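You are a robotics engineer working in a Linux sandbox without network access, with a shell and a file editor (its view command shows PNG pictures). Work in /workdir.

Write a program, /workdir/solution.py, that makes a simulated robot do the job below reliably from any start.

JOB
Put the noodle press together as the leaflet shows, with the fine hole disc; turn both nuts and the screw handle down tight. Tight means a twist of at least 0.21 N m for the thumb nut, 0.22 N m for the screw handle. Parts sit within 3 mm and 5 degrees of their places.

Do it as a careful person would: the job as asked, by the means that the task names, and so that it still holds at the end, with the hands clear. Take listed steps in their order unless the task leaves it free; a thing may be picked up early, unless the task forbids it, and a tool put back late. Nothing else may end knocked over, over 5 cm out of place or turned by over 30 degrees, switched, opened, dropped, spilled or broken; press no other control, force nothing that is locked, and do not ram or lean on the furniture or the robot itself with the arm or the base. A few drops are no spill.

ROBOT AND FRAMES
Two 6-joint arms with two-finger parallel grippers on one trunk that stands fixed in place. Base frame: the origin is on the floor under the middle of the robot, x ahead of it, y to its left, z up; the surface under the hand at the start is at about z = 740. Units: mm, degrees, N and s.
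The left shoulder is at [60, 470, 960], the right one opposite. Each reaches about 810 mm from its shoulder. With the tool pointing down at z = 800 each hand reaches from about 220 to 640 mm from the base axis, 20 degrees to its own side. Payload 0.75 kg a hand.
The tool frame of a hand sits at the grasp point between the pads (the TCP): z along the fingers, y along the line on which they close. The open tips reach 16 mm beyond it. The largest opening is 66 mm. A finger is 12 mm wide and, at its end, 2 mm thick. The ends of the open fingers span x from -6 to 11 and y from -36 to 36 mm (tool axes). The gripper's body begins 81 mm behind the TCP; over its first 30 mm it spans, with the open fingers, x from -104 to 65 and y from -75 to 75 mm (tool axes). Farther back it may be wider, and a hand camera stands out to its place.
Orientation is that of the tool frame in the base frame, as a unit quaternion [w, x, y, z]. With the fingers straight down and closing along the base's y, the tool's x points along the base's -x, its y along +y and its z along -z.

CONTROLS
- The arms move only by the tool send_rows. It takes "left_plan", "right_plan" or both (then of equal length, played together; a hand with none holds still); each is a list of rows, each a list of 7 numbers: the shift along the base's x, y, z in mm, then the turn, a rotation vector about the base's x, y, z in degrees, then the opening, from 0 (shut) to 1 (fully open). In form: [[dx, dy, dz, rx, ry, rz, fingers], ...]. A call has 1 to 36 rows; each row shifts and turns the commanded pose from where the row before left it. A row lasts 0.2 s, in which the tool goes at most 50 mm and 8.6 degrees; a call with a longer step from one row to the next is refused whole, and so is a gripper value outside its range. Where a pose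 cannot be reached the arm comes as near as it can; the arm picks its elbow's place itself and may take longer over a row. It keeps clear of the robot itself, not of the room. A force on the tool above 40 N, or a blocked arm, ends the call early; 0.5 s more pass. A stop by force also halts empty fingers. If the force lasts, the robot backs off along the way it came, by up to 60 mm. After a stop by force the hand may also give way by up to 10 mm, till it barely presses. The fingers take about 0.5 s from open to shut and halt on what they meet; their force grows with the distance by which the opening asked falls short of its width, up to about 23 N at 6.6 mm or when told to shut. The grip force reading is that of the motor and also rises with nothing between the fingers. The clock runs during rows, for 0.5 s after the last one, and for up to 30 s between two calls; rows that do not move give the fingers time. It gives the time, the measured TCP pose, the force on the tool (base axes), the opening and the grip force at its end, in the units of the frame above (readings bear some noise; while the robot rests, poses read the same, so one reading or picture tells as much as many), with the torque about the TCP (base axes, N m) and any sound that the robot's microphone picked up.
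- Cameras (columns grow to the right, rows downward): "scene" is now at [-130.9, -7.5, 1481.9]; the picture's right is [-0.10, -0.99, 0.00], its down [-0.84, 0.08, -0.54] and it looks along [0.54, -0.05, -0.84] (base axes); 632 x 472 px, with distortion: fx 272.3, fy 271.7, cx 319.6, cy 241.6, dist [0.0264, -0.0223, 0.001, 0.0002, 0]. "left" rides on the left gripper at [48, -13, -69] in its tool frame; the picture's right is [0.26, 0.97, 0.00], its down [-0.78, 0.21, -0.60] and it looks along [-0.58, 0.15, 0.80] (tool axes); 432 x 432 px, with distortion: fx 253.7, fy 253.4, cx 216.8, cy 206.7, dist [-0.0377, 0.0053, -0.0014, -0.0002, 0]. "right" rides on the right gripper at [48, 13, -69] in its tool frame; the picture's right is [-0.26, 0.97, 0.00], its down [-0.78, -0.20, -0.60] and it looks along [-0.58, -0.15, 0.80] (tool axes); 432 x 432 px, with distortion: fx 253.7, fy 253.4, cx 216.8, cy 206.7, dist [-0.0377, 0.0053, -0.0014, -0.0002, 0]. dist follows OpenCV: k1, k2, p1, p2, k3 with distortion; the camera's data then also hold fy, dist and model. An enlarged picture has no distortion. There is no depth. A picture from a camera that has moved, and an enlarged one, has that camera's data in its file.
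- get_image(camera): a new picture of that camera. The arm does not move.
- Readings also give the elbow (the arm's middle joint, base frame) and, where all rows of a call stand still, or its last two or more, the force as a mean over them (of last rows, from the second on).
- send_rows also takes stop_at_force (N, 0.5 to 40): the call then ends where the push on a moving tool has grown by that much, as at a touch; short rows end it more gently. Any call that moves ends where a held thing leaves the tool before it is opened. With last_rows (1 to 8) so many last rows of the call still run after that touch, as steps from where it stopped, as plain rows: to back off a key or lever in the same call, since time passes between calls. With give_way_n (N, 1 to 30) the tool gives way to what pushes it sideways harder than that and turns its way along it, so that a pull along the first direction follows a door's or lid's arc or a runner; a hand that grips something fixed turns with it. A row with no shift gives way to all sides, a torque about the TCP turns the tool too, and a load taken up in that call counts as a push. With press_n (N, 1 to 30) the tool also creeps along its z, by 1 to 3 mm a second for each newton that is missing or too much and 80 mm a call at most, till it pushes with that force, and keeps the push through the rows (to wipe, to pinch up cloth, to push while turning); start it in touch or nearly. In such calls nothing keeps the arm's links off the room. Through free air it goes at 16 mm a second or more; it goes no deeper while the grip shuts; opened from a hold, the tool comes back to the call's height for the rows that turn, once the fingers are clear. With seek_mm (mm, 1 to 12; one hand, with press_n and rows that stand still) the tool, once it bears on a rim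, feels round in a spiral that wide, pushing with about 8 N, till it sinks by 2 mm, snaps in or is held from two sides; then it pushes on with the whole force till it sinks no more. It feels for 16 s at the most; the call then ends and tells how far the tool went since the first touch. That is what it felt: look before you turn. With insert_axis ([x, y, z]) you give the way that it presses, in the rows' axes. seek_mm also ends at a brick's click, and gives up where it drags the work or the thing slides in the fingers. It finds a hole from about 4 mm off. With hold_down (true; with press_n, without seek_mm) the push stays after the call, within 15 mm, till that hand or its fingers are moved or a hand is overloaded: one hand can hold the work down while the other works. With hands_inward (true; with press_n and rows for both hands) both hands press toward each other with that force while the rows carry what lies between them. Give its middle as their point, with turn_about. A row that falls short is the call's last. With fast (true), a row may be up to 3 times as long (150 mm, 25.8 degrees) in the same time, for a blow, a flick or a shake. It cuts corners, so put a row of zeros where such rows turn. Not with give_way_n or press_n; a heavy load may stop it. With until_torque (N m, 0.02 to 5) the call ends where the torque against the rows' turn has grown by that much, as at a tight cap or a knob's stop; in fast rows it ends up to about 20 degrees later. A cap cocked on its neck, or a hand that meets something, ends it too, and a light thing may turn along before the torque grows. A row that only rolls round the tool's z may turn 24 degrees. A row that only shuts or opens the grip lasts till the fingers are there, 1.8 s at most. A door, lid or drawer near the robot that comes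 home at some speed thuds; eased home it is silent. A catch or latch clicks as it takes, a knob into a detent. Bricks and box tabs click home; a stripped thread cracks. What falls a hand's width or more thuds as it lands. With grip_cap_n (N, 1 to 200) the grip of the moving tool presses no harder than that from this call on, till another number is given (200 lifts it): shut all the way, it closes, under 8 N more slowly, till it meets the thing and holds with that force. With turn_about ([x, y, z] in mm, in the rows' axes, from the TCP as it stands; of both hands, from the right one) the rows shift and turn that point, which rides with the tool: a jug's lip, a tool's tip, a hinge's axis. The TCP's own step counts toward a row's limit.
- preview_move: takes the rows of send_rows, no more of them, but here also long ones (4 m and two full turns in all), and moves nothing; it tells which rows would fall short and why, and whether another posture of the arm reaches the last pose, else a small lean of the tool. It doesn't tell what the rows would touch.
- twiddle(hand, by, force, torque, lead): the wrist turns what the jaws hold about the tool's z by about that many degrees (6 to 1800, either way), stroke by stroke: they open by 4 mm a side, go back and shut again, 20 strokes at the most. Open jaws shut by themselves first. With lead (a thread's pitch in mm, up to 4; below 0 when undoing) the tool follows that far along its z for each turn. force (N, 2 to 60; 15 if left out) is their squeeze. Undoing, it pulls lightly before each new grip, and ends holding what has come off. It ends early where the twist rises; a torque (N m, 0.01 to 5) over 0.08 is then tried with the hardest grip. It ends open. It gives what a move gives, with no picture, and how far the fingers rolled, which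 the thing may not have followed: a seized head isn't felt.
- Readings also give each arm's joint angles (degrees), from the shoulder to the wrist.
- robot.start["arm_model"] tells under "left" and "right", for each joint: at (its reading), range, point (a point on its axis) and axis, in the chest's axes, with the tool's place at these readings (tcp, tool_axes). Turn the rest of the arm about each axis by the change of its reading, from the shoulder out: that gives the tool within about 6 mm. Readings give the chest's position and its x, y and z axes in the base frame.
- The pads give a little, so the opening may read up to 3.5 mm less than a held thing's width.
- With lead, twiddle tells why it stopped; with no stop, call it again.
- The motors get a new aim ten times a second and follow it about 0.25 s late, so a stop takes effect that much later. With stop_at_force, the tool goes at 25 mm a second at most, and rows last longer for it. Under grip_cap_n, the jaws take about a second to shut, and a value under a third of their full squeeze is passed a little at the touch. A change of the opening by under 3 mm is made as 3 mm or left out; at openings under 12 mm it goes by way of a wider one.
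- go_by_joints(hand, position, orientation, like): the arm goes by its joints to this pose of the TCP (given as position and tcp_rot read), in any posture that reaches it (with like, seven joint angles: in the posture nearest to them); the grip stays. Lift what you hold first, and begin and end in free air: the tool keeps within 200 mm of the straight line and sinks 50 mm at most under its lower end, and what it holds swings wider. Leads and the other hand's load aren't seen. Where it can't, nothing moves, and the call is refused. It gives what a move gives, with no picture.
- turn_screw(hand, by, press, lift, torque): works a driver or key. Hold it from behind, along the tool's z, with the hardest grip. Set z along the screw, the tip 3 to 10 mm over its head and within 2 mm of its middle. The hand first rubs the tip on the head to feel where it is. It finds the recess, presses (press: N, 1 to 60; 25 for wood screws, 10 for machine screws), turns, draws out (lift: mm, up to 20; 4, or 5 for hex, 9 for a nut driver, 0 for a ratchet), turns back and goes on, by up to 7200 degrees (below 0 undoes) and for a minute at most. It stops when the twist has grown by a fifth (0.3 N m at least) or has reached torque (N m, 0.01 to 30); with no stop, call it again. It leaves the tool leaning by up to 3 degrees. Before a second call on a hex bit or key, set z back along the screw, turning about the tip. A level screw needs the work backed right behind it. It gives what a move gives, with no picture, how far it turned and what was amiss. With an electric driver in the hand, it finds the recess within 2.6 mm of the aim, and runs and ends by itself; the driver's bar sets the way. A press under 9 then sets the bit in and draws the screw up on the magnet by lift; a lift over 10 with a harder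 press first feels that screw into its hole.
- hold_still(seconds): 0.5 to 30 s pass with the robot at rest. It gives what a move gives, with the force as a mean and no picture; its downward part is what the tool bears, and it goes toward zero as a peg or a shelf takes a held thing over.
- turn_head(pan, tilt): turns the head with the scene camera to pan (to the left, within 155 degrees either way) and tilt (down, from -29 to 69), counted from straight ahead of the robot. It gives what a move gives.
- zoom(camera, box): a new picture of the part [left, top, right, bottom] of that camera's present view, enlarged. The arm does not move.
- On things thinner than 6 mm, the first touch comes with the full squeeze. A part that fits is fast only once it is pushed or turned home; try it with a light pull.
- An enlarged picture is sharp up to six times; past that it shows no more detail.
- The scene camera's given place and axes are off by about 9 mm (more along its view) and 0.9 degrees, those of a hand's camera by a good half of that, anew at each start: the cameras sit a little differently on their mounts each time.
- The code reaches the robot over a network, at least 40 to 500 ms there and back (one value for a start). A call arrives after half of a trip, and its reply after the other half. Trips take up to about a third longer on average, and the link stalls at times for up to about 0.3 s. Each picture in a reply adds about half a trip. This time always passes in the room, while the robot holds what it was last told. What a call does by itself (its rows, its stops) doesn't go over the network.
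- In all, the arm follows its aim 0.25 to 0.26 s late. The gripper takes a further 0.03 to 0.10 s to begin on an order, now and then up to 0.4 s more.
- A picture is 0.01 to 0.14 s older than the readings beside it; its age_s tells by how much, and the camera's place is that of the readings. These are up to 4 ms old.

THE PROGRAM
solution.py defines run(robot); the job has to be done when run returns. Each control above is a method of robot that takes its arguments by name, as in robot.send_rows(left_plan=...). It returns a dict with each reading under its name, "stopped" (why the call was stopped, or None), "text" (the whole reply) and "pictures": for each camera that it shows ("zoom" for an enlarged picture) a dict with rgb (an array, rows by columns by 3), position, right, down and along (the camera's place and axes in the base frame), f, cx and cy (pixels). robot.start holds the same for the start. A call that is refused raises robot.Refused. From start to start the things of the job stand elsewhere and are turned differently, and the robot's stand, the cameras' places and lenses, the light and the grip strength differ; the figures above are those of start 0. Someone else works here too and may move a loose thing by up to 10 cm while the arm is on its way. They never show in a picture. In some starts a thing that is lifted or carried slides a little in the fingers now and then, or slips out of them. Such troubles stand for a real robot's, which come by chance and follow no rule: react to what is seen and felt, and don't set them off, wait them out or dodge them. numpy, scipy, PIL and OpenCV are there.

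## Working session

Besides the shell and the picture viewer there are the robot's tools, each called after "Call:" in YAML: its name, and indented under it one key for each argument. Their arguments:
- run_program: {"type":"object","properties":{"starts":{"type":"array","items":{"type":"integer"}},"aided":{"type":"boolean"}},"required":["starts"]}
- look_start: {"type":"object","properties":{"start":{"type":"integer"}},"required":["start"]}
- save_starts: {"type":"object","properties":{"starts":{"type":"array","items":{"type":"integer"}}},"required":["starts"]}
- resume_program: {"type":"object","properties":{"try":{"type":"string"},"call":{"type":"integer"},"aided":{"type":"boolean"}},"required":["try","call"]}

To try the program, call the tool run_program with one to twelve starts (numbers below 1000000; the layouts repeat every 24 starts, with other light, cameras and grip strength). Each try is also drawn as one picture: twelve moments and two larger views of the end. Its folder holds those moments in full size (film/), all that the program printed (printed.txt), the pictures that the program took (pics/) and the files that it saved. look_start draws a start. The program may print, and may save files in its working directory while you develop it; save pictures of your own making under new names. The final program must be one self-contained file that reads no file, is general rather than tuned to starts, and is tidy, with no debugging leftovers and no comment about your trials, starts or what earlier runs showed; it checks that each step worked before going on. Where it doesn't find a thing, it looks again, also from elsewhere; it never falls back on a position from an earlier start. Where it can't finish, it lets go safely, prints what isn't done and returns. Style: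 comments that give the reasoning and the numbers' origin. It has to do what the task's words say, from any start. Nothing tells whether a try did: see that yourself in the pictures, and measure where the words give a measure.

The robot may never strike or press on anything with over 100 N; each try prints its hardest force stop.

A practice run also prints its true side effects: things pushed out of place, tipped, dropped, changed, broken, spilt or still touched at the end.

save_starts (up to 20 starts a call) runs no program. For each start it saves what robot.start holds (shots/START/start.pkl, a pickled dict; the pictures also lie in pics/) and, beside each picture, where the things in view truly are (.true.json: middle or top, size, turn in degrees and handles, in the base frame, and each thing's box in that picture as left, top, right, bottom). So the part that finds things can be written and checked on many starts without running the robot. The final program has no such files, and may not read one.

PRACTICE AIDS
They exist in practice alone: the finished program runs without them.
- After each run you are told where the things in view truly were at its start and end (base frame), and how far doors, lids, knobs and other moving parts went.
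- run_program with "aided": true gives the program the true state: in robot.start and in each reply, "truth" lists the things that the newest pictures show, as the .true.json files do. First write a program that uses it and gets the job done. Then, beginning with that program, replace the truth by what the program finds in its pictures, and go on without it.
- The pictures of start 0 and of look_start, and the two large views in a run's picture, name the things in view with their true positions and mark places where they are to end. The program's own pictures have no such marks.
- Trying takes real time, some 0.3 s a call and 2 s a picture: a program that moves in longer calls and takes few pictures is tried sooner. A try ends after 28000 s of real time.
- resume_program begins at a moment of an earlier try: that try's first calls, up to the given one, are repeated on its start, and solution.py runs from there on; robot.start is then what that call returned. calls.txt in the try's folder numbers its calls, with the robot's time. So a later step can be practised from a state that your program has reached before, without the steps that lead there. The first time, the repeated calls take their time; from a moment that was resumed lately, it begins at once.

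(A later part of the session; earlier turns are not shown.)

```bash
cd /workdir && cat src/40_fit.py src/50_kin.py src/55_belief.py src/60_room.py
```

```text
# ---------------------------------------------------------------- fitting shapes to pictures

def camera_pose(picture):
    axes = np.array([picture["right"], picture["down"], picture["along"]], float).T
    return pose(picture["position"], Rotation.from_matrix(axes).as_matrix())


class View:
    """One picture and the camera that took it."""

    def __init__(self, picture, camera):
        self.rgb = np.ascontiguousarray(picture["rgb"])
        self.f, self.cx, self.cy = picture["f"], picture["cx"], picture["cy"]
        self.camera, self.place = camera, camera.place
        self.height, self.width = self.rgb.shape[:2]
        # The root lifts the contrast in the dark green parts to that of the bright ones.
        self.tone = cv2.GaussianBlur(np.sqrt(self.rgb.astype(np.float32) + 6), (0, 0), 0.7)
        self._maps = {}

    @property
    def eye(self):
        return self.place[:3, 3]

    def local(self, points):
        return (np.asarray(points, float) - self.eye) @ self.place[:3, :3]

    def project(self, points):
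        local = self.local(points)
        return local[..., :2] / np.maximum(local[..., 2:], 1.0) * self.f + (self.cx, self.cy)

    def rates(self, points, about):
        """How the points' pixels change with a shift, and with a turn about the given point (n x 2 x 6)."""
        local = self.local(points)
        flat = np.concatenate([np.tile(np.eye(2), (len(local), 1, 1)), -(local[:, :2] / local[:, 2:])[..., None]], 2)
        shift = flat @ self.place[:3, :3].T * (self.f / local[:, 2])[:, None, None]
        return np.concatenate([shift, np.radians(np.cross((points - about)[:, None], shift))], 2)

    def scale(self, point):
        """Pixels to a millimetre at that point."""
        return self.f / max(self.local(point)[2], 1.0)

    def inside(self, pixel, margin=3):
        return ((pixel > margin) & (pixel < (self.width - 1 - margin, self.height - 1 - margin))).all(-1)

    def sample(self, pixel, image=None):
        pixel = np.asarray(pixel, np.float32)
        flat = pixel.reshape(len(pixel), -1, 2)
        out = cv2.remap(self.tone if image is None else image, flat, None, cv2.INTER_LINEAR,
                        borderMode=cv2.BORDER_REPLICATE)
        return out.reshape(*pixel.shape[:-1], -1)

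    def edge_maps(self, shrink):
        """Edge strength (0 to 1) for eight directions, in a picture shrunk by that factor."""
        if shrink not in self._maps:
            small = cv2.resize(self.tone, None, fx=1 / shrink, fy=1 / shrink, interpolation=cv2.INTER_AREA)
            gx, gy = (cv2.Sobel(small, cv2.CV_32F, *d, ksize=3) / 8 for d in ((1, 0), (0, 1)))
            xx, xy, yy = (gx * gx).sum(2), (gx * gy).sum(2), (gy * gy).sum(2)
            strength = np.sqrt(xx + yy)
            # What stands out from its surroundings counts: soft shadows and busy print do not.
            strength = strength / (strength + 0.12 + cv2.GaussianBlur(strength, (0, 0), 3))
            angle = np.arctan2(2 * xy, xx - yy)
            maps = [strength * np.clip(np.cos(angle - k * np.pi / 4), 0, 1) ** 2 for k in range(8)]
            self._maps[shrink] = np.array([cv2.GaussianBlur(cv2.dilate(m, np.ones((3, 3))) + m, (0, 0), 0.6) / 2
                                           for m in maps])
        return self._maps[shrink]


def hidden(points, eye, blockers):
    """Which points lie behind any of the blockers, each a shape and its pose."""
    out = np.zeros(len(points), bool)
    rays = unit(points - eye)
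    for shape, place in blockers:
        centre = apply(place, shape.middle) - eye
        near = ~out & (np.linalg.norm(np.cross(rays, centre), axis=1) < shape.size / 2 + 30)
        if near.any():
            back = inv(place)
            out[near] = shape.hides(apply(back, points[near]), apply(back, eye))
    return out


class Trace:
    """The samples of a shape that one view shows at a pose."""

    def __init__(self, view, shape, place, blockers=(), spacing=4.0, most=500, whole=False):
        self.view, self.shape = view, shape
        eye = apply(inv(place), view.eye)
        points, weight, out = shape.edges(eye)
        world = apply(place, points)
        which = np.flatnonzero((weight > 0) & (view.local(world)[:, 2] > 20)
                               & (whole | view.inside(view.project(world))))
        stride = max(1.0, spacing / (shape.step * view.scale(apply(place, shape.middle))), len(which) / most / 1.5)
        which = which[np.arange(0, len(which) - 0.5, stride).astype(int)]
        lifted = points[which] + 0.35 * out[which]
        seen = ~shape.hides(lifted, eye)
        seen[seen] = ~hidden(apply(place, lifted[seen]), view.eye, blockers)
        self.which, self.weight = which[seen], weight[which[seen]]
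        self.points = points[self.which]

    def __len__(self):
        return len(self.which)

    def pixels(self, place):
        """Pixel, unit normal and pixels a millimetre along the edge, for each sample."""
        pixel = self.view.project(apply(place, self.points))
        along = self.view.project(apply(place, self.points + 0.1 * self.shape.tangent[self.which])) - pixel
        return pixel, unit(along)[:, ::-1] * (1, -1), np.linalg.norm(along, axis=1) * 10

    def directions(self, place):
        """Which of the eight edge maps each sample belongs to."""
        normal = self.pixels(place)[1]
        return np.round(np.arctan2(normal[:, 1], normal[:, 0]) * 8 / np.pi).astype(int) % 8

    def search(self, place, reach):
        """Keeps, for each sample, the four strongest edges within reach pixels across it."""
        self.start, self.normal, density = self.pixels(place)
        across = np.arange(-reach - 2, reach + 2.1, 0.5)
        length = np.maximum(3.0, self.shape.smear[self.which] * density)
        along = self.normal[:, ::-1] * (1, -1) * length[:, None]
        spots = (self.start[:, None, None] + across[None, :, None, None] * self.normal[:, None, None]
                 + np.linspace(-0.4, 0.4, 5)[None, None, :, None] * along[:, None, None])
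        profile = self.view.sample(spots).mean(2)
        slope = np.linalg.norm(profile[:, 3:] - profile[:, :-3], axis=2) / 1.5
        left, mid, right = slope[:, :-2], slope[:, 1:-1], slope[:, 2:]
        peak = np.where((mid > left) & (mid >= right), mid, 0)
        best = np.argsort(-peak, axis=1)[:, :4]
        left, mid, right, peak = (np.take_along_axis(v, best, 1) for v in (left, mid, right, peak))
        self.offset = across[best + 1] + 0.75 + 0.25 * (left - right) / np.minimum(left - 2 * mid + right, -1e-6)
        # A slope of 0.15 a pixel is about twice the grain; the floor under a peak takes soft shading out.
        peak = np.maximum(peak - np.quantile(slope, 0.3, axis=1)[:, None], 0)
        self.strength = peak ** 2 / (peak ** 2 + 0.15 ** 2) * (0.35 + 0.65 * peak / (peak.max(1, keepdims=True) + 1e-6))

    def misfit(self, place, spread):
        """Distance to the likeliest edge, its weight, and how the distance changes with the pose."""
        world = apply(place, self.points)
        moved = ((self.view.project(world) - self.start) * self.normal).sum(1)
        distance = self.offset - moved[:, None]
        likely = self.strength / (1 + (distance / spread) ** 2) ** 2
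        best = likely.argmax(1)[:, None]
        distance, likely = (np.take_along_axis(v, best, 1)[:, 0] for v in (distance, likely))
        return distance, likely, (self.normal[:, None] @ self.view.rates(world, place[:3, 3]))[:, 0]


class Fit:
    """A fitted pose and its covariance. score is the share of the expected edges that were found, count
    their number, and surprise the squared distance from where it was expected, in standard deviations."""

    def __init__(self, place, spread, score=0.0, count=0, surprise=0.0):
        self.place, self.spread, self.score, self.count, self.surprise = place, spread, score, count, surprise

    @property
    def merit(self):
        return self.score * self.count / (self.count + 8) - 0.003 * self.surprise


def refine(view, shape, place, prior, spread, blockers, reach):
    """Moves a shape from place till its edges lie on the picture's, held to prior by the covariance spread."""
    stiffness = np.linalg.inv(spread)
    for reach in [r for r in (14, 9, 5, 3) if r <= reach] + [2, 2]:
        trace = Trace(view, shape, place, blockers)
        if len(trace) < 6:
            return Fit(prior, spread)
        trace.search(place, reach)
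        for width in np.geomspace(0.8 * reach, max(0.8, reach / 3), 4):
            distance, likely, rates = trace.misfit(place, width)
            # Neighbouring samples share their errors, so each counts as good to two pixels only.
            weight = trace.weight * likely / max(2.0, width) ** 2
            info = stiffness + rates.T @ (rates * weight[:, None])
            place = nudged(place, np.linalg.solve(info, stiffness @ gap(place, prior) + rates.T @ (weight * distance)))
    away = gap(prior, place)
    score = np.average(np.minimum(1, 2 * likely), weights=trace.weight)
    return Fit(place, np.linalg.inv(info), score, len(trace), away @ stiffness @ away)


def slide(view, shape, place, blockers, reach):
    """Slides the shape's edges over the picture by up to reach pixels; gives the best scores and shifts."""
    shrink = int(np.clip(round(shape.size * view.scale(apply(place, shape.middle)) / 130), 1, 3))
    trace = Trace(view, shape, place, blockers, spacing=3 * shrink, most=160)
    if len(trace) < 6:
        return []
    span = int(min(reach, view.width / 2) / shrink) + 1
    maps = np.pad(view.edge_maps(shrink), ((0, 0), (span, span + 1), (span, span + 1)), constant_values=0.12)
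    total = np.zeros((2 * span + 1,) * 2, np.float32)
    corners = ((trace.pixels(place)[0] + 0.5) / shrink).astype(int)
    for (u, v), direction, weight in zip(corners, trace.directions(place), trace.weight / trace.weight.sum()):
        total += weight * maps[direction, v:v + 2 * span + 1, u:u + 2 * span + 1]
    peaks = sorted(np.argwhere(total == cv2.dilate(total, np.ones((5, 5)))), key=lambda p: -total[p[0], p[1]])
    return [(total[v, u], (np.array([u, v]) - span) * shrink) for v, u in peaks[:4]]


def locate(view, shape, prior, spread, blockers):
    """The best fit of a shape that is expected at prior, with that covariance."""
    trace = Trace(view, shape, prior, blockers, most=60)
    if len(trace) < 6:
        return Fit(prior, spread)
    rates = view.rates(apply(prior, trace.points), prior[:3, 3])
    mean, root = rates.mean(0), np.linalg.cholesky(spread)
    scatter = mean @ spread @ mean.T + np.eye(2)
    gain = spread @ mean.T @ np.linalg.inv(scatter)
    # Sliding covers the shift in the picture; the greatest change of the outline beyond that needs its own starts.
    _, bends, ways = np.linalg.svd((rates - mean).reshape(-1, 6) @ root / np.sqrt(len(rates)), full_matrices=False)
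    starts = []
    for times in (0, -1.6, 1.6) if bends[0] > 3 else (0,):
        place = nudged(prior, times * root @ ways[0])
        for score, shift in slide(view, shape, place, blockers, 4 * np.sqrt(np.trace(scatter)) + 2):
            unlikely = shift @ np.linalg.solve(scatter, shift) + times ** 2
            starts.append((score - 0.002 * unlikely, nudged(place, gain @ shift)))
    starts.sort(key=lambda start: -start[0])
    fits = [refine(view, shape, place, prior, spread, blockers, 5 + 2 * bends[0])
            for place in [prior] + [place for _, place in starts[:3]]]
    return max(fits, key=lambda fit: fit.merit)


# ---------------------------------------------------------------- kinematics

class Linkage:
    """Closed-form kinematics of one arm. The left arm mirrors the right; its three roll angles are negated."""

    def __init__(self, start, hand):
        model = start["arm_model"][hand]
        points = np.array(model["point"], float)
        self.mirror = np.array([1, 1, 1, 1, 1, 1] if hand == "right" else [-1, 1, 1, -1, 1, -1], float)
        self.shoulder = points[1] + start["chest position"]
        upper = points[3] - points[1]
        self.upper, self.fore = norm(upper), norm(points[5] - points[3])
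        self.tool = norm(model["tcp"] - points[5])
        self.crank = np.degrees(np.arctan2(norm(upper[:2]), upper[2])) - model["at"][1]
        self.limits = np.delete(np.array(model["range"], float), 2, 0)

    def chain(self, q):
        """Elbow, wrist and tool pose."""
        waist = rot((0, 0, q[0]))
        elbow = self.shoulder + waist @ rot((0, q[1] + self.crank, 0)) @ UP * self.upper
        turn = waist @ rot((0, q[1] + q[2], 0))
        wrist = elbow + turn[:, 2] * self.fore
        turn = turn @ rot((0, 0, q[3])) @ rot((0, q[4], 0)) @ rot((0, 0, q[5]))
        return elbow, wrist, pose(wrist + turn[:, 2] * self.tool, turn)

    def forward(self, q):
        return self.chain(q)[2]

    def inverse(self, tool, near=None):
        """The elbow-up joint angles, with the wrist bent forward; None where the arm is too short."""
        x, y, z = tool[:3, 3] - tool[:3, 2] * self.tool - self.shoulder
        out, span = np.hypot(x, y), np.sqrt(x * x + y * y + z * z)
        bend = (span ** 2 - self.upper ** 2 - self.fore ** 2) / (2 * self.upper * self.fore)
        if abs(bend) > 1:
            return None
        bend = np.arccos(bend)
        lean = np.arctan2(out, z) - np.arctan2(self.fore * np.sin(bend), self.upper + self.fore * np.cos(bend))
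        q = np.degrees([np.arctan2(y, x), lean, bend, 0, 0, 0]) + (0, -self.crank, self.crank, 0, 0, 0)
        rest = (rot((0, 0, q[0])) @ rot((0, q[1] + q[2], 0))).T @ tool[:3, :3]
        q[3:] = np.degrees([np.arctan2(rest[1, 2], rest[0, 2]), np.arccos(np.clip(rest[2, 2], -1, 1)),
                            np.arctan2(rest[2, 1], -rest[2, 0])])
        if near is not None:
            q[5] = near[5] + wrap(q[5] - near[5])
        return q


# ---------------------------------------------------------------- what is believed, and how surely

class Belief:
    """One Kalman filter over the poses of all things, the cameras' mounts and the arms' errors.

    The readings are some degrees off, so only pictures tie a hand to a part. Every fit of a shape in a picture
    measures the pose between a camera and a thing, and corrects all that has a share in that pose.
    """

    def __init__(self):
        self.nodes, self.spread = [], np.zeros((0, 0))

    def add(self, node, size):
        self.nodes.append(node)
        self.spread = np.pad(self.spread, (0, size))
        return slice(len(self.spread) - size, len(self.spread))

    def rates(self, node, point):
        """How a node's pose, taken about that point, changes with the whole state."""
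        out = np.zeros((6, len(self.spread)))
        while node is not None:
            out[:, node.slots] = lever(point - node.place[:3, 3]) @ node.rates()
            node = node.parent
        return out

    def between(self, node, other):
        """The same for the pose of one node as seen from another, and the covariance of that pose."""
        point = node.place[:3, 3]
        rates = self.rates(node, point) - self.rates(other, point)
        return rates, rates @ self.spread @ rates.T

    def expect(self, node, camera):
        """As between, plus what a fit errs by of itself: 0.1 mm, and 0.3 % of the distance along the sight line."""
        rates, spread = self.between(node, camera)
        sight = node.place[:3, 3] - camera.place[:3, 3]
        spread += np.diag(np.square([0.1] * 3 + [0.05] * 3))
        spread[:3, :3] += np.outer(sight, sight) * 0.003 ** 2
        return rates, spread

    def take(self, node, camera, fit):
        rates, spread = self.expect(node, camera)
        gain = self.spread @ rates.T @ np.linalg.inv(spread)
        change = gain @ gap(node.place, fit.place)
        self.spread -= gain @ (spread - fit.spread) @ gain.T
        self.spread = (self.spread + self.spread.T) / 2
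        for each in self.nodes:
            each.correct(change[each.slots])


class Node:
    """A pose that is being estimated, relative to its parent (None for the room)."""

    def __init__(self, belief, parent, place, sigma):
        self.belief, self.slots = belief, belief.add(self, len(sigma))
        self.put(parent, place, sigma)

    @property
    def place(self):
        return self.local if self.parent is None else self.parent.place @ self.local

    def rates(self):
        return np.eye(6) if self.parent is None else both_turned(self.parent.place)

    def correct(self, by):
        self.local = nudged(self.local, by)

    def put(self, parent, place, sigma, about=None):
        """Starts afresh at this pose in the room, from now on going with that parent."""
        self.parent, self.local = parent, place if parent is None else inv(parent.place) @ place
        self.belief.spread[self.slots] = self.belief.spread[:, self.slots] = 0
        self.loosen(sigma, about)

    def loosen(self, sigma, about=None):
        """Allows for a move of that size, along and round the axes of about (by default upright, at the node)."""
        about = pose(self.place[:3, 3]) if about is None else about
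        rates = self.rates().T @ lever(self.place[:3, 3] - about[:3, 3]) @ both_turned(about)
        self.belief.spread[self.slots, self.slots] += rates @ np.diag(np.square(sigma)) @ rates.T


def flat(shift, turn=0.0):
    """The spread of something that stands on a level top."""
    return [shift, shift, 0.1, 0.1, 0.1, turn]


class Thing(Node):
    def __init__(self, belief, kind, name=None):
        self.kind, self.shape, self.name = kind, kind.shape, name or kind.name
        super().__init__(belief, None, pose(), np.zeros(6))

    @property
    def root(self):
        """The lowest thing of the stack that this one belongs to."""
        return self.parent.root if isinstance(self.parent, Thing) else self

    @property
    def outline(self):
        return apply(self.place, self.kind.balls[:, :3])

    @property
    def middle(self):
        return apply(self.place, self.shape.middle)


class Camera(Node):
    def __init__(self, rig, name, arm, sigma):
        self.rig, self.name, self.arm = rig, name, arm
        picture = rig.last["pictures"][name]
        self.told, self.count = camera_pose(picture), 1
        if arm:
            self.told = inv(arm.read) @ self.told
        super().__init__(rig.belief, arm, arm.place @ self.told if arm else self.told, sigma)
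        self.whole = View(picture, self)
        self.size = np.array([self.whole.width, self.whole.height], float)

    def sees(self, points, tool=None):
        """The points' pixels, and which of them are in the picture (with the tool there, if given)."""
        self.whole.place = self.place if tool is None else tool @ self.local
        pixel = self.whole.project(points)
        return pixel, self.whole.inside(pixel, 6) & (self.whole.local(points)[:, 2] > 30)

    def enlarge(self, low, high):
        picture = self.rig.robot.zoom(camera=self.name, box=[float(v) for v in (*low, *high)])["pictures"]["zoom"]
        if self.arm:
            # The arm creeps, and the picture tells the reading of its own moment, more finely than a call does.
            # The mount that ties the two is the mean over all pictures.
            self.count += 1
            self.told = nudged(self.told, gap(self.told, inv(self.arm.called) @ camera_pose(picture)) / self.count)
            self.arm.note(camera_pose(picture) @ inv(self.told))
        return picture

    def shoot(self, points=None, margin=0.0):
        """A picture, enlarged (which also undistorts it) to show the points with so many mm round them."""
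        middle = half = self.size / 2
        if points is not None:
            pixel, shown = self.sees(points)
            if shown.any():
                border = margin * self.whole.scale(points[shown].mean(0)) + 5
                low, high = (pixel.min(0) - border).clip(0, self.size), (pixel.max(0) + border).clip(0, self.size)
                half = half * np.clip(((high - low) / self.size).max(), 1 / 6, 1)  # sharp up to six times
                middle = ((low + high) / 2).clip(half, self.size - half)
        return View(self.enlarge(middle - half, middle + half), self)

    def panorama(self, points, times=4.5):
        """One large picture of the points, blended from overlapping enlargements."""
        pixel = self.sees(points)[0]
        low, high = pixel.min(0).clip(0, self.size), pixel.max(0).clip(0, self.size)
        tile = self.size / times
        f, centre = self.whole.f * times, ((self.whole.cx, self.whole.cy) - low) * times
        size = tuple(int(v) for v in (high - low) * times)
        ramps = [np.minimum(np.arange(n), np.arange(n)[::-1]).clip(0, 40) for n in self.size[::-1]]
        feather = np.outer(*ramps).astype(np.float32)[..., None]
        total = np.zeros((*size[::-1], 4), np.float32)
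        for corner in itertools.product(*(np.linspace(a, b - t, int((b - a - t) / (0.85 * t)) + 2)
                                          for a, b, t in zip(low, high, tile))):
            picture = self.enlarge(corner, corner + tile)
            scale = f / picture["f"]
            move = np.c_[np.eye(2) * scale, centre - scale * np.array([picture["cx"], picture["cy"]])]
            total += cv2.warpAffine(np.dstack([picture["rgb"] * feather, feather]), move, size)
        rgb = total[..., :3] / np.maximum(total[..., 3:], 1e-3)
        return View(dict(rgb=rgb.clip(0, 255).astype(np.uint8), f=f, cx=centre[0], cy=centre[1]), self)
# ---------------------------------------------------------------- keeping clear

def moved_balls(place, balls):
    return np.c_[apply(place, balls[:, :3]), balls[:, 3]]


PLATFORM = slab((-300, -700, 780), (195, 700, 838))  # what the arms are bolted to


class Obstacles:
    """The table, the robot's platform, the bulk of some things, and some balls (the other arm)."""

    def __init__(self, things, balls=None):
        blocks = [(place @ pose(block[:3]), block[3:]) for kind, place in things for block in kind.bulk]
        blocks.append((pose(PLATFORM[:3]), PLATFORM[3:]))
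        back = np.array([inv(place) for place, _ in blocks]).reshape(-1, 4, 4)
        self.turns, self.shifts = back[:, :3, :3], back[:, :3, 3]
        self.sizes = np.array([size for _, size in blocks]).reshape(-1, 5)
        self.centres = np.array([place[:3, 3] for place, _ in blocks]).reshape(-1, 3)
        self.radii = np.hypot(np.hypot(*self.sizes[:, :2].T) + self.sizes[:, 3], self.sizes[:, 2])
        self.balls = balls

    def room(self, balls, table=True, enough=40.0):
        """The least gap between the balls and any obstacle, up to enough."""
        points, radius = balls[:, :3], balls[:, 3]
        least = min(enough, (points[:, 2] - radius).min() - TABLE) if table else enough
        low, high = (points - radius[:, None]).min(0), (points + radius[:, None]).max(0)
        near = np.linalg.norm(self.centres - self.centres.clip(low, high), axis=1) < self.radii + enough
        if near.any():
            hx, hy, hz, r, wall = self.sizes[near].T[:, :, None]
            x, y, z = np.abs(self.turns[near] @ points.T + self.shifts[near][:, :, None]).transpose(1, 0, 2)
            x, y, z = x - hx, y - hy, z - hz
            out = np.hypot(x.clip(0), y.clip(0)) + np.minimum(np.maximum(x, y), 0) - r
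            out = np.maximum(out, -out - wall)
            distance = np.hypot(out.clip(0), z.clip(0)) + np.minimum(np.maximum(out, z), 0)
            least = min(least, (distance - radius).min())
        if self.balls is not None:
            other = self.balls[:, :3]
            other = self.balls[np.linalg.norm(other - other.clip(low, high), axis=1) < self.balls[:, 3] + enough]
            if len(other):
                least = min(least, (cdist(points, other[:, :3]) - radius[:, None] - other[:, 3]).min())
        return float(least)
```

```bash
cd /workdir && cat src/70_arm.py src/75_find.py src/80_rig.py
```

```text
# ---------------------------------------------------------------- moving one arm

class Trouble(Exception):
    """A step did not work as it should."""


# Joint ranges, less a margin for the friction: a command out of reach would be cut short without notice.
LOW, HIGH = np.array([-120, -60, 28, -120, 8, -170.0]), np.array([120, 70, 165, 120, 122, 170.0])
PARK = np.array([0, -25, 105, 0, 100, 0.0])  # high at its own side, out of the scene camera's way
JOINT_ERROR = [1.0, 0.6, 0.8, 2.5, 1.7, 1.5]  # standard deviation of true angle less reading
STRAY = np.array([1.5, 1.5, 1.5, 0.3, 0.3, 0.3])  # the rest of the error, which changes over some 60 degrees of travel
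RUN_UP = np.array([0.3, 0.45, 0.4, 0.45, 0.5, 0.8])  # the last stretch of a fine move: 2 to 3 mm for each joint


def spare(q):
    """How far the joints are from the ends of their ranges."""
    return np.minimum(q - LOW, HIGH - q).min()


class Arm(Node):
    """Where the hand truly is, and how to get it somewhere in spite of the joints' friction.

    Friction acts like play: a joint moves only while its command is a whole band ahead of it. goal is where
    the joints are meant to be and pull is how far the command is ahead of that, in bands.
    """

    def __init__(self, rig, hand):
        self.rig, self.hand, self.link = rig, hand, Linkage(rig.last, hand)
        self.belief, self.parent, self.slots = rig.belief, None, rig.belief.add(self, 15)
        self.belief.spread[self.slots, self.slots] = np.diag(np.square([*JOINT_ERROR, 1.5, 1.5, 1.5, *STRAY]))
        self.errors = np.zeros(15)  # of six joints, of the shoulder's place, and the stray part
        self.q = np.delete(self.reading("joint angles"), 2) * self.link.mirror
        self.update()
        self.goal, self.pull = self.q, np.zeros(6)
        self.order, self.load, self.held = WIDEST, None, None  # the opening asked for; what it carries, and by which grip
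        self.camera = Camera(rig, hand, self, [3.5] * 3 + [0.35] * 3)

    # ---- where it is

    def reading(self, name):
        return self.rig.last[f"{self.hand}_{name}"]

    @property
    def opening(self):
        return round(max(self.reading("opening"), 0) * 2) / 2

    def update(self):
        self.called = pose(self.reading("position"), Rotation.from_quat(np.roll(self.reading("tcp_rot"), -1)).as_matrix())
        self.note(self.called)

    def note(self, read):
        q = self.link.inverse(read, self.q)
        if q is None:
            q = np.delete(self.reading("joint angles"), 2) * self.link.mirror
        keep = np.exp(-max(norm((q - self.q) * (1, 1, 1, 1, 1, 0.3)) - 0.15, 0) / 60)
        stray = slice(self.slots.stop - 6, self.slots.stop)
        self.belief.spread[stray] *= keep
        self.belief.spread[:, stray] *= keep
        self.belief.spread[stray, stray] += np.diag(STRAY ** 2) * (1 - keep ** 2)
        self.errors[9:] *= keep
        self.read, self.q = read, q
        self.correct(0)

    def correct(self, by):
        self.errors += by
        self.local = self.at(self.q)

    def rates(self):
        joints = [gap(self.local, self.at(self.q + step)) * 100 for step in np.eye(6) / 100]
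        return np.c_[np.transpose(joints), np.eye(6, 3), np.eye(6)]

    @property
    def _rest(self):
        return self.errors[9:] + np.r_[self.errors[6:9], 0, 0, 0]

    def at(self, q):
        """The true pose of the tool at these readings."""
        return nudged(self.link.forward(q + self.errors[:6]), self._rest)

    def solve(self, tool, near=None):
        """The readings at which the tool truly has this pose; None if they are out of range."""
        q = self.link.inverse(nudged(tool, -self._rest), near)
        return q - self.errors[:6] if q is not None and spare(q - self.errors[:6]) > 0 else None

    def reach(self, tool, near=None):
        q = self.solve(tool, near)
        if q is None:
            raise Trouble(f"the {self.hand} hand cannot reach that far")
        return q

    def balls(self, q=None, opening=None):
        """Balls that fill the fingers, and those that fill the rest of the hand and the forearm."""
        elbow, wrist, tool = self.link.chain((self.q if q is None else q) + self.errors[:6])
        tool = nudged(tool, self._rest)
        fingers, body = hand_balls(self.hand, self.opening if opening is None else opening)
        forearm = np.c_[np.linspace(elbow, wrist, 7), np.full(7, 40)]
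        return moved_balls(tool, fingers), np.r_[moved_balls(tool, body), forearm]

    def strain(self, tools, obstacles, opening=WIDEST, least=3.0):
        """How awkward it is for the hand to go through these poses; infinite if it cannot."""
        joints = [self.solve(tool) for tool in tools]
        if any(q is None for q in joints) or np.ptp(joints, axis=0).max() > 60:
            return np.inf
        play, room = spare(np.array(joints)), np.inf
        for q in joints[::-1]:
            fingers, body = self.balls(q, opening)
            # The bulky part of the hand is known less well than the fingers, and swings wider.
            room = min(room, obstacles.room(fingers, table=False), obstacles.room(body) - 5)
            if room < least or play < 2.5:
                return np.inf
        return 4 / (room + 1 - least) ** 0.7 + 6 / play + abs(joints[0][3]) / 80 + abs(joints[0][5]) / 500

    # ---- moving

    def _send(self, rows, **options):
        """Plays the rows; gives the reason for a stop, if there was one."""
        for first in range(0, len(rows), 36):
            plan = [[*map(float, row), self.order / WIDEST] for row in rows[first:first + 36]]
            stopped = self.rig.call("send_rows", **{self.hand + "_plan": plan}, **options)["stopped"]
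            if stopped:
                self.forget_command()
                if "held thing left" in stopped:
                    self.rig.forget(self.load)
                    raise Trouble("a thing slipped out of the fingers")
                return stopped
        return None

    def slack(self, q):
        """How far each joint sags, and half its play. At the shoulder both grow with the load, so with the reach."""
        _, wrist, tool = self.link.chain(q)
        load = norm((wrist + 90 * tool[:3, 2] - self.link.shoulder)[:2]) / 500
        return (np.array([0, 1.45 * load + 0.15, 0.25, 0, -0.08, 0]),
                np.array([0.14, 0.77 * load + 0.45, 0.43, 0.16, 0.18, 0.14]))

    def command(self, q):
        sag, band = self.slack(q)
        return self.link.forward(q - sag + self.pull * band)

    def forget_command(self):
        """For when the robot has set the command to the measured pose."""
        sag, band = self.slack(self.q)
        self.goal, self.pull = self.q, (sag / band).clip(-1, 1)

    def follow(self, path, learn=1.0, **options):
        """Takes the joints along the path, a row for each point. Of what they then still lack, the share learn
        is put down to the command, so that the next move makes up for it; in touch with something that is 0."""
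        aim, mark, rows = self.command(self.goal), self.goal, []
        for q in path:
            moves = abs(q - mark) > 0.06
            self.pull, mark = np.where(moves, np.sign(q - mark), self.pull), np.where(moves, q, mark)
            step, aim = gap(aim, self.command(q)), self.command(q)
            count = int(max(norm(step[:3]) / 49, norm(step[3:]) / 8.5)) + 1
            rows += [step / count] * count
        idle = abs(np.diff([self.goal, *path], axis=0)).sum(0) < 0.15
        self.goal = path[-1]
        stopped = self._send(rows + [np.zeros(6)], **options)
        if stopped and not options:
            raise Trouble(f"the {self.hand} hand met something")
        if not stopped:
            lack = learn * (self.goal - self.q)
            self.goal, self.pull = self.goal - lack, (self.pull + idle * lack / self.slack(self.q)[1]).clip(-1, 1)
        return stopped

    def eased(self, stops, pace=36.0):
        """A path through these joint angles that starts and ends gently, at most pace mm a row."""
        stops = np.array(stops)
        lengths = [max(norm(gap(self.at(a), self.at(b))[:3]) / pace, abs(b - a).max() / (pace / 5), 1e-6)
                   for a, b in zip(stops, stops[1:])]
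        marks = np.r_[0, np.cumsum(lengths)]
        count = int(marks[-1]) + 3
        speed = np.minimum(np.minimum(np.arange(count), np.arange(count)[::-1]) + 0.7, 3)
        along = np.cumsum(speed) / speed.sum() * marks[-1]
        return np.transpose([np.interp(along, marks, column) for column in stops.T])

    def line(self, tool, pace):
        """The joint angles along the straight line from where the hand is meant to be to this pose."""
        start, path = self.at(self.goal), [self.goal]
        way = gap(start, tool)
        count = int(max(norm(way[:3]), 3 * norm(way[3:])) / pace) + 1
        for k in range(count):
            path.append(self.reach(nudged(start, way * (k + 1) / count), path[-1]))
        return path[1:]

    def glide(self, tool, pace=8.0, learn=1.0, **options):
        return self.follow(self.line(tool, pace), learn, **options)

    def settle(self, tool, onward=-10 * UP, within=0.7):
        """Comes to rest at a pose nearby, each joint arriving the way that it has to go on: then the friction
        is the same each time, and the stroke onward runs straight."""
        q = self.reach(tool, self.goal)
        stroke = (self.reach(shifted(tool, onward), q) - q) / norm(onward)
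        side = np.where(abs(stroke) > 0.006, np.sign(stroke), (-1, 1, 1, 1, -1, -1))
        # Each try lands some 0.4 mm off by chance, so only the first one is believed in full.
        for times, learn in ((1, 1), (1, 0.6), (1, 0.5), (1.5, 0.5), (1.5, 0.5)):
            back = times * RUN_UP * side + 3 * stroke
            self.follow([*self.eased([self.goal, q - back], 15)[1:], q - back, q - back / 2, q], learn)
            if norm(gap(self.place, tool) * (1, 1, 0.4, 0.7, 0.7, 0.4)) < within:
                break

    def push(self, tool, pace=3.0):
        """Goes for a pose that may lie beyond a touch; gives the shift that the hand is then short of it."""
        self.glide(tool, pace, learn=0)
        return gap(self.place, tool)[:3]

    def relax(self):
        """Takes the command back to where the hand is, so that it presses on nothing."""
        step, self.goal = gap(self.command(self.goal), self.command(self.q)), self.q
        self._send([step / 4] * 4)

    def grip(self, opening):
        if opening != self.order:
            self.order = opening
            self._send([np.zeros(6)] * 2)
# ---------------------------------------------------------------- finding things anywhere on the table

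ZONE = np.array([[220, -640], [760, 640]])  # the part of the table that the arms can work on


def colours(view):
    """Masks for the parts' colours, judged against the table's white in the same picture."""
    smooth = cv2.blur(view.rgb, (3, 3)).astype(np.float32) + 2
    pixel = view.project(grid(np.arange(340, 620, 12), np.arange(-600, 600, 12), [TABLE]))
    pixel = pixel[view.inside(pixel)]
    table = view.sample(pixel, smooth)[:, :] if len(pixel) > 50 else smooth[::9, ::9].reshape(-1, 3)
    red, green, blue = cv2.split(smooth / table[table.sum(1) >= np.quantile(table.sum(1), 0.6)].mean(0))
    # Red and blue over green are about 0.7 and 0.8 for the paint, 1.4 and 0.3 for brass and wood,
    # and 1.8 and 0.7 for the handle.
    masks = {"green": red < 0.88 * green, "brass": (blue < 0.58 * green) & (red > 1.05 * green),
             "red": (red > 1.4 * green) & (blue > 0.45 * green)}
    return {**masks, "grey": ~(masks["green"] | masks["brass"] | masks["red"])}


def near_edge(view):
    """The x at which the white top begins."""
    xs = np.arange(ZONE[0, 0], 450, 3.0)
    blue = view.sample(view.project(grid(xs, np.arange(-450, 451, 30), [TABLE])).reshape(len(xs), -1, 2))[..., 2]
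    level = np.quantile(blue, 0.6, axis=1)
    return xs[np.argmax(level > 0.85 * level.max())]


def colour_share(view, masks, kind, place, offsets=np.zeros((1, 3))):
    """The share of a kind's spots that show their colour (for its worst colour), at each shifted place."""
    shares = []
    for colour, spots in kind.spots.items():
        u, v = view.project(apply(place, spots) + offsets[:, None]).astype(int).transpose(2, 0, 1)
        inside = (u >= 0) & (u < view.width) & (v >= 0) & (v < view.height)
        shares.append((masks[colour][v * inside, u * inside] & inside).mean(1))
    return np.min(shares, 0)


def scan(view, masks, kind, blockers, zone=ZONE):
    """Tries a kind at every place and turn in the zone; gives the likely places, the best first."""
    cell = 0.2 * (view.eye[2] - TABLE) + 20
    found = []
    for x, y in itertools.product(*(np.arange(a + cell / 2, b + cell / 2, cell) for a, b in zone.T)):
        centre = np.array([x, y, TABLE])
        if view.local(centre)[2] < 60 or not view.inside(view.project(centre), -cell * view.scale(centre) / 2):
            continue
        # Coarse enough that the thing spans some 60 pixels; steps of two of those, or 6 degrees, still hit its edges.
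        shrink = int(np.clip(round(min(kind.shape.size, 260) * view.scale(centre) / 60), 1, 6))
        steps = np.arange(-cell / 2, cell / 2, 2 * shrink / view.scale(centre))
        offsets = grid(steps, steps, [0])
        for yaw in np.arange(*kind.yaws):
            place = kind.lying(x, y, yaw)
            share = colour_share(view, masks, kind, place, offsets)
            some, share = offsets[share > 0.45], share[share > 0.45]
            if not len(some):
                continue
            place, some = shifted(place, some.mean(0)), some - some.mean(0)
            trace = Trace(view, kind.shape, place, spacing=2 * shrink, most=60, whole=True)
            maps = view.edge_maps(shrink)
            u, v = ((view.project(apply(place, trace.points) + some[:, None]) + 0.5) / shrink).astype(int).transpose(2, 0, 1)
            edges = maps[trace.directions(place), v.clip(0, maps.shape[1] - 1), u.clip(0, maps.shape[2] - 1)]
            score = edges @ trace.weight / trace.weight.sum() * (0.5 + share / 2)
            for _ in range(2):
                best = score.argmax()
                found.append((score[best], shifted(place, some[best])))
                score[np.linalg.norm(some - some[best], axis=1) < 25] = 0
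    places = []
    for _, place in sorted(found, key=lambda item: -item[0]):
        if all(norm(gap(place, other) * (1, 1, 1, 0.2, 0.2, 0.2)) > 15 for other in places):
            spots = apply(place, np.vstack(list(kind.spots.values())))
            if hidden(spots, view.eye, blockers).mean() < 0.6:
                places.append(place)
                if len(places) == 8:
                    break
    return places


def hole_count(view, disc):
    """How many dark holes a disc shows within its plain rim."""
    steps = np.arange(-24, 24, 0.25)
    face = view.sample(view.project(apply(disc.place, grid(steps, steps, [3]))).reshape(len(steps), -1, 2)).mean(2)
    # Holes of about 3 mm stand out as dips between blurs of 0.7 and 2 mm.
    dips = cv2.GaussianBlur(face, (0, 0), 8) - cv2.GaussianBlur(face, (0, 0), 3)
    radius = np.hypot(*np.meshgrid(steps, steps))
    deepest = (dips == cv2.dilate(dips, np.ones((13, 13)))) & (radius < 20)
    return int((dips[deepest] > 0.35 * dips[deepest].max()).sum())
# ---------------------------------------------------------------- the robot and what it knows of the table

class Rig:
    def __init__(self, robot):
        self.robot, self.last = robot, robot.start
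        self.belief, self.things = Belief(), []
        self.near = ZONE[0, 0]  # how near to the robot the table is known to reach
        self.arms = [Arm(self, "left"), Arm(self, "right")]
        self.head = Camera(self, "scene", None, [9.0] * 3 + [0.9] * 3)

    def call(self, name, **arguments):
        self.last = getattr(self.robot, name)(**arguments)
        for arm in self.arms:
            arm.update()
        return self.last

    def other(self, arm):
        return self.arms[arm is self.arms[0]]

    # ---- looking

    def blockers(self, view, but=None):
        out = [(thing.shape, thing.place) for thing in self.things if thing is not but]
        for arm in self.arms:
            if arm is not but:
                out.append((jaws(arm.opening), arm.place))
            if arm is not view.camera.arm:
                out.append((Balls(arm.balls()[1]), np.eye(4)))
        return out

    def observe(self, view, node, least=0.45, start=None):
        """Fits a thing, or an arm's own fingers, to a picture and learns from the fit if it is a good one.
        Given a start, the fit is sought only there."""
        view.place = view.camera.place
        shape = jaws(node.opening) if node in self.arms else node.shape
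        known = node.place, self.belief.expect(node, view.camera)[1], self.blockers(view, node)
        fit = locate(view, shape, *known) if start is None else refine(view, shape, start, *known, 5)
        good = fit.score > least and fit.count >= 12 and fit.surprise < 45
        if good:
            self.belief.take(node, view.camera, fit)
            view.place = view.camera.place
        return good

    def look(self, camera, *things, points=None):
        """One picture of these things (or of those points); gives the things that were found in it."""
        doubt = max(np.sqrt(np.trace(self.belief.between(thing, camera)[1][:3, :3])) for thing in things)
        points = np.vstack([thing.outline for thing in things]) if points is None else points
        view = camera.shoot(points, 5 + 2 * doubt)
        return [thing for thing in things if self.observe(view, thing)]

    def confirm(self, camera, thing):
        """Looks at a thing that stands on the table. One that has gone is forgotten, and so searched for anew."""
        thing.loosen(flat(0.7, 0.5))
        if not self.look(camera, thing):
            self.forget(thing)
            raise Trouble(f"the {thing.name} is not where it was")

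    def forget(self, thing):
        self.things = [other for other in self.things if thing not in (other, other.root)]
        for arm in self.arms:
            if thing and arm.load is thing:
                thing.put(None, thing.place, np.zeros(6))
                arm.load = None

    def discover(self, view, things, zone=ZONE):
        """Searches a picture for things whose places are not known, and takes in those that it finds."""
        masks = colours(view)
        doubt = np.diag(np.square([5, 5, 0.012 * (view.eye[2] - TABLE), 1, 1, 4]))
        for thing in [thing for thing in things if thing not in self.things]:
            kind, blockers = thing.kind, self.blockers(view)
            taken = Obstacles([(other.kind, other.place) for other in self.things])
            best, best_merit = None, 0.45  # true fits score 0.5 to 0.95
            for place in scan(view, masks, kind, blockers, zone):
                fit = locate(view, kind.shape, place, doubt, blockers)
                shown = fit.count / max(len(Trace(view, kind.shape, fit.place, spacing=4.0, whole=True)), 1)
                merit = fit.merit * min(1, 0.35 + shown, 0.4 + colour_share(view, masks, kind, fit.place)[0])
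                # The fit may float a little along the line of sight; the thing itself lies on the table.
                lying = nudged(place, gap(place, fit.place) * (0, 0, 0, 0, 0, 1))
                middle, height = apply(fit.place, kind.shape.middle), apply(lying, kind.shape.middle)
                middle += (middle - view.eye) * (height[2] - middle[2]) / (middle[2] - view.eye[2])
                lying = shifted(lying, middle - height)
                bulk = moved_balls(lying, np.r_[kind.balls, [[*kind.shape.middle, 4]]])
                if merit > best_merit and taken.room(bulk, table=False) > -4:
                    best, best_merit = lying, merit
            if best is not None:
                # Of the turns that look alike, the one nearest to its last keeps what it bears on the right side.
                turn = yaw_of(thing.place) - yaw_of(best)
                thing.put(None, best @ spun(turn - wrap(turn, kind.period or 360)), flat(25, 8))
                self.things.append(thing)
                self.observe(view, thing, start=best)

    # ---- keeping clear

    def layout(self, but=()):
        return [(thing.kind, thing.place) for thing in self.things if thing not in but]

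    def obstacles(self, arm):
        return Obstacles(self.layout(but=[arm.load]), np.vstack(self.other(arm).balls()))

    def swept(self, arm, q):
        """Balls for the arm at these joint angles, with what it carries."""
        balls = list(arm.balls(q))
        if arm.load:
            balls.append(moved_balls(arm.at(q) @ arm.load.local, arm.load.kind.balls))
        return np.vstack(balls)

    def travel(self, arm, q):
        """Goes by the joints, as low as 20 mm of room on the way allows (less where it starts and ends)."""
        def ladder(q):
            """Ever higher poses over this one: straight up while that is in reach, then by the shoulder."""
            rungs = [q]
            for _ in range(6):
                top = rungs[-1]
                higher = arm.solve(shifted(arm.at(top), 55 * UP), top)
                if higher is None:
                    by = np.clip(top[1] + 35, 0, 9)
                    higher = top + (0, -by, 0, 0, np.clip(HIGH[4] - 3 - top[4], 0, by), 0)
                rungs.append(higher)
            return rungs

        def clear(q, margin):
            tip = arm.at(q)[:3, 3]
            need = min(margin, *(room - 1.5 + margin * norm(tip - place) / 130 for room, place in ends))
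            return obstacles.room(self.swept(arm, q)) > need

        obstacles = self.obstacles(arm)
        ends = [(obstacles.room(self.swept(arm, end)), arm.at(end)[:3, 3]) for end in (arm.goal, q)]
        up, down = ladder(arm.goal), ladder(q)
        for margin in (20, 10, 4):
            for first, last in sorted(itertools.product(range(7), repeat=2), key=sum):
                stops = up[:first + 1] + down[last::-1]
                if all(clear(point, margin) for point in arm.eased(stops, 14)):
                    arm.follow(arm.eased(stops, margin + 8 if arm.load else margin + 18))
                    return
        raise Trouble(f"there is no free way for the {arm.hand} hand")

    def park(self, arm):
        if abs(arm.goal - PARK).max() > 8:
            self.travel(arm, PARK)

    # ---- choosing poses

    def vantage(self, arm, point, distance, rolls=range(-150, 151, 30)):
        """Joint angles at which the hand's camera has a free sight of the point, past the open fingers."""
        obstacles, best = self.obstacles(arm), (np.inf, None)
        blockers = [(thing.shape, thing.place) for thing in self.things if norm((thing.middle - point)[:2]) > 25]
        ahead = apply(arm.camera.local, unit((0, -0.22, 1)) * distance)
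        for roll, tilt in itertools.product(rolls, (0, 15, 30)):
            turn = rot((0, 0, bearing(point - arm.link.shoulder))) @ rot((0, 180 - tilt, 0)) @ rot((0, 0, roll))
            tool = pose(point - turn @ ahead, turn)
            cost = arm.strain([tool], obstacles, least=25) + tilt / 30
            if cost < best[0] and not hidden(point[None], (tool @ arm.camera.local)[:3, 3], blockers)[0]:
                best = cost, arm.solve(tool)
        return best[1]
```

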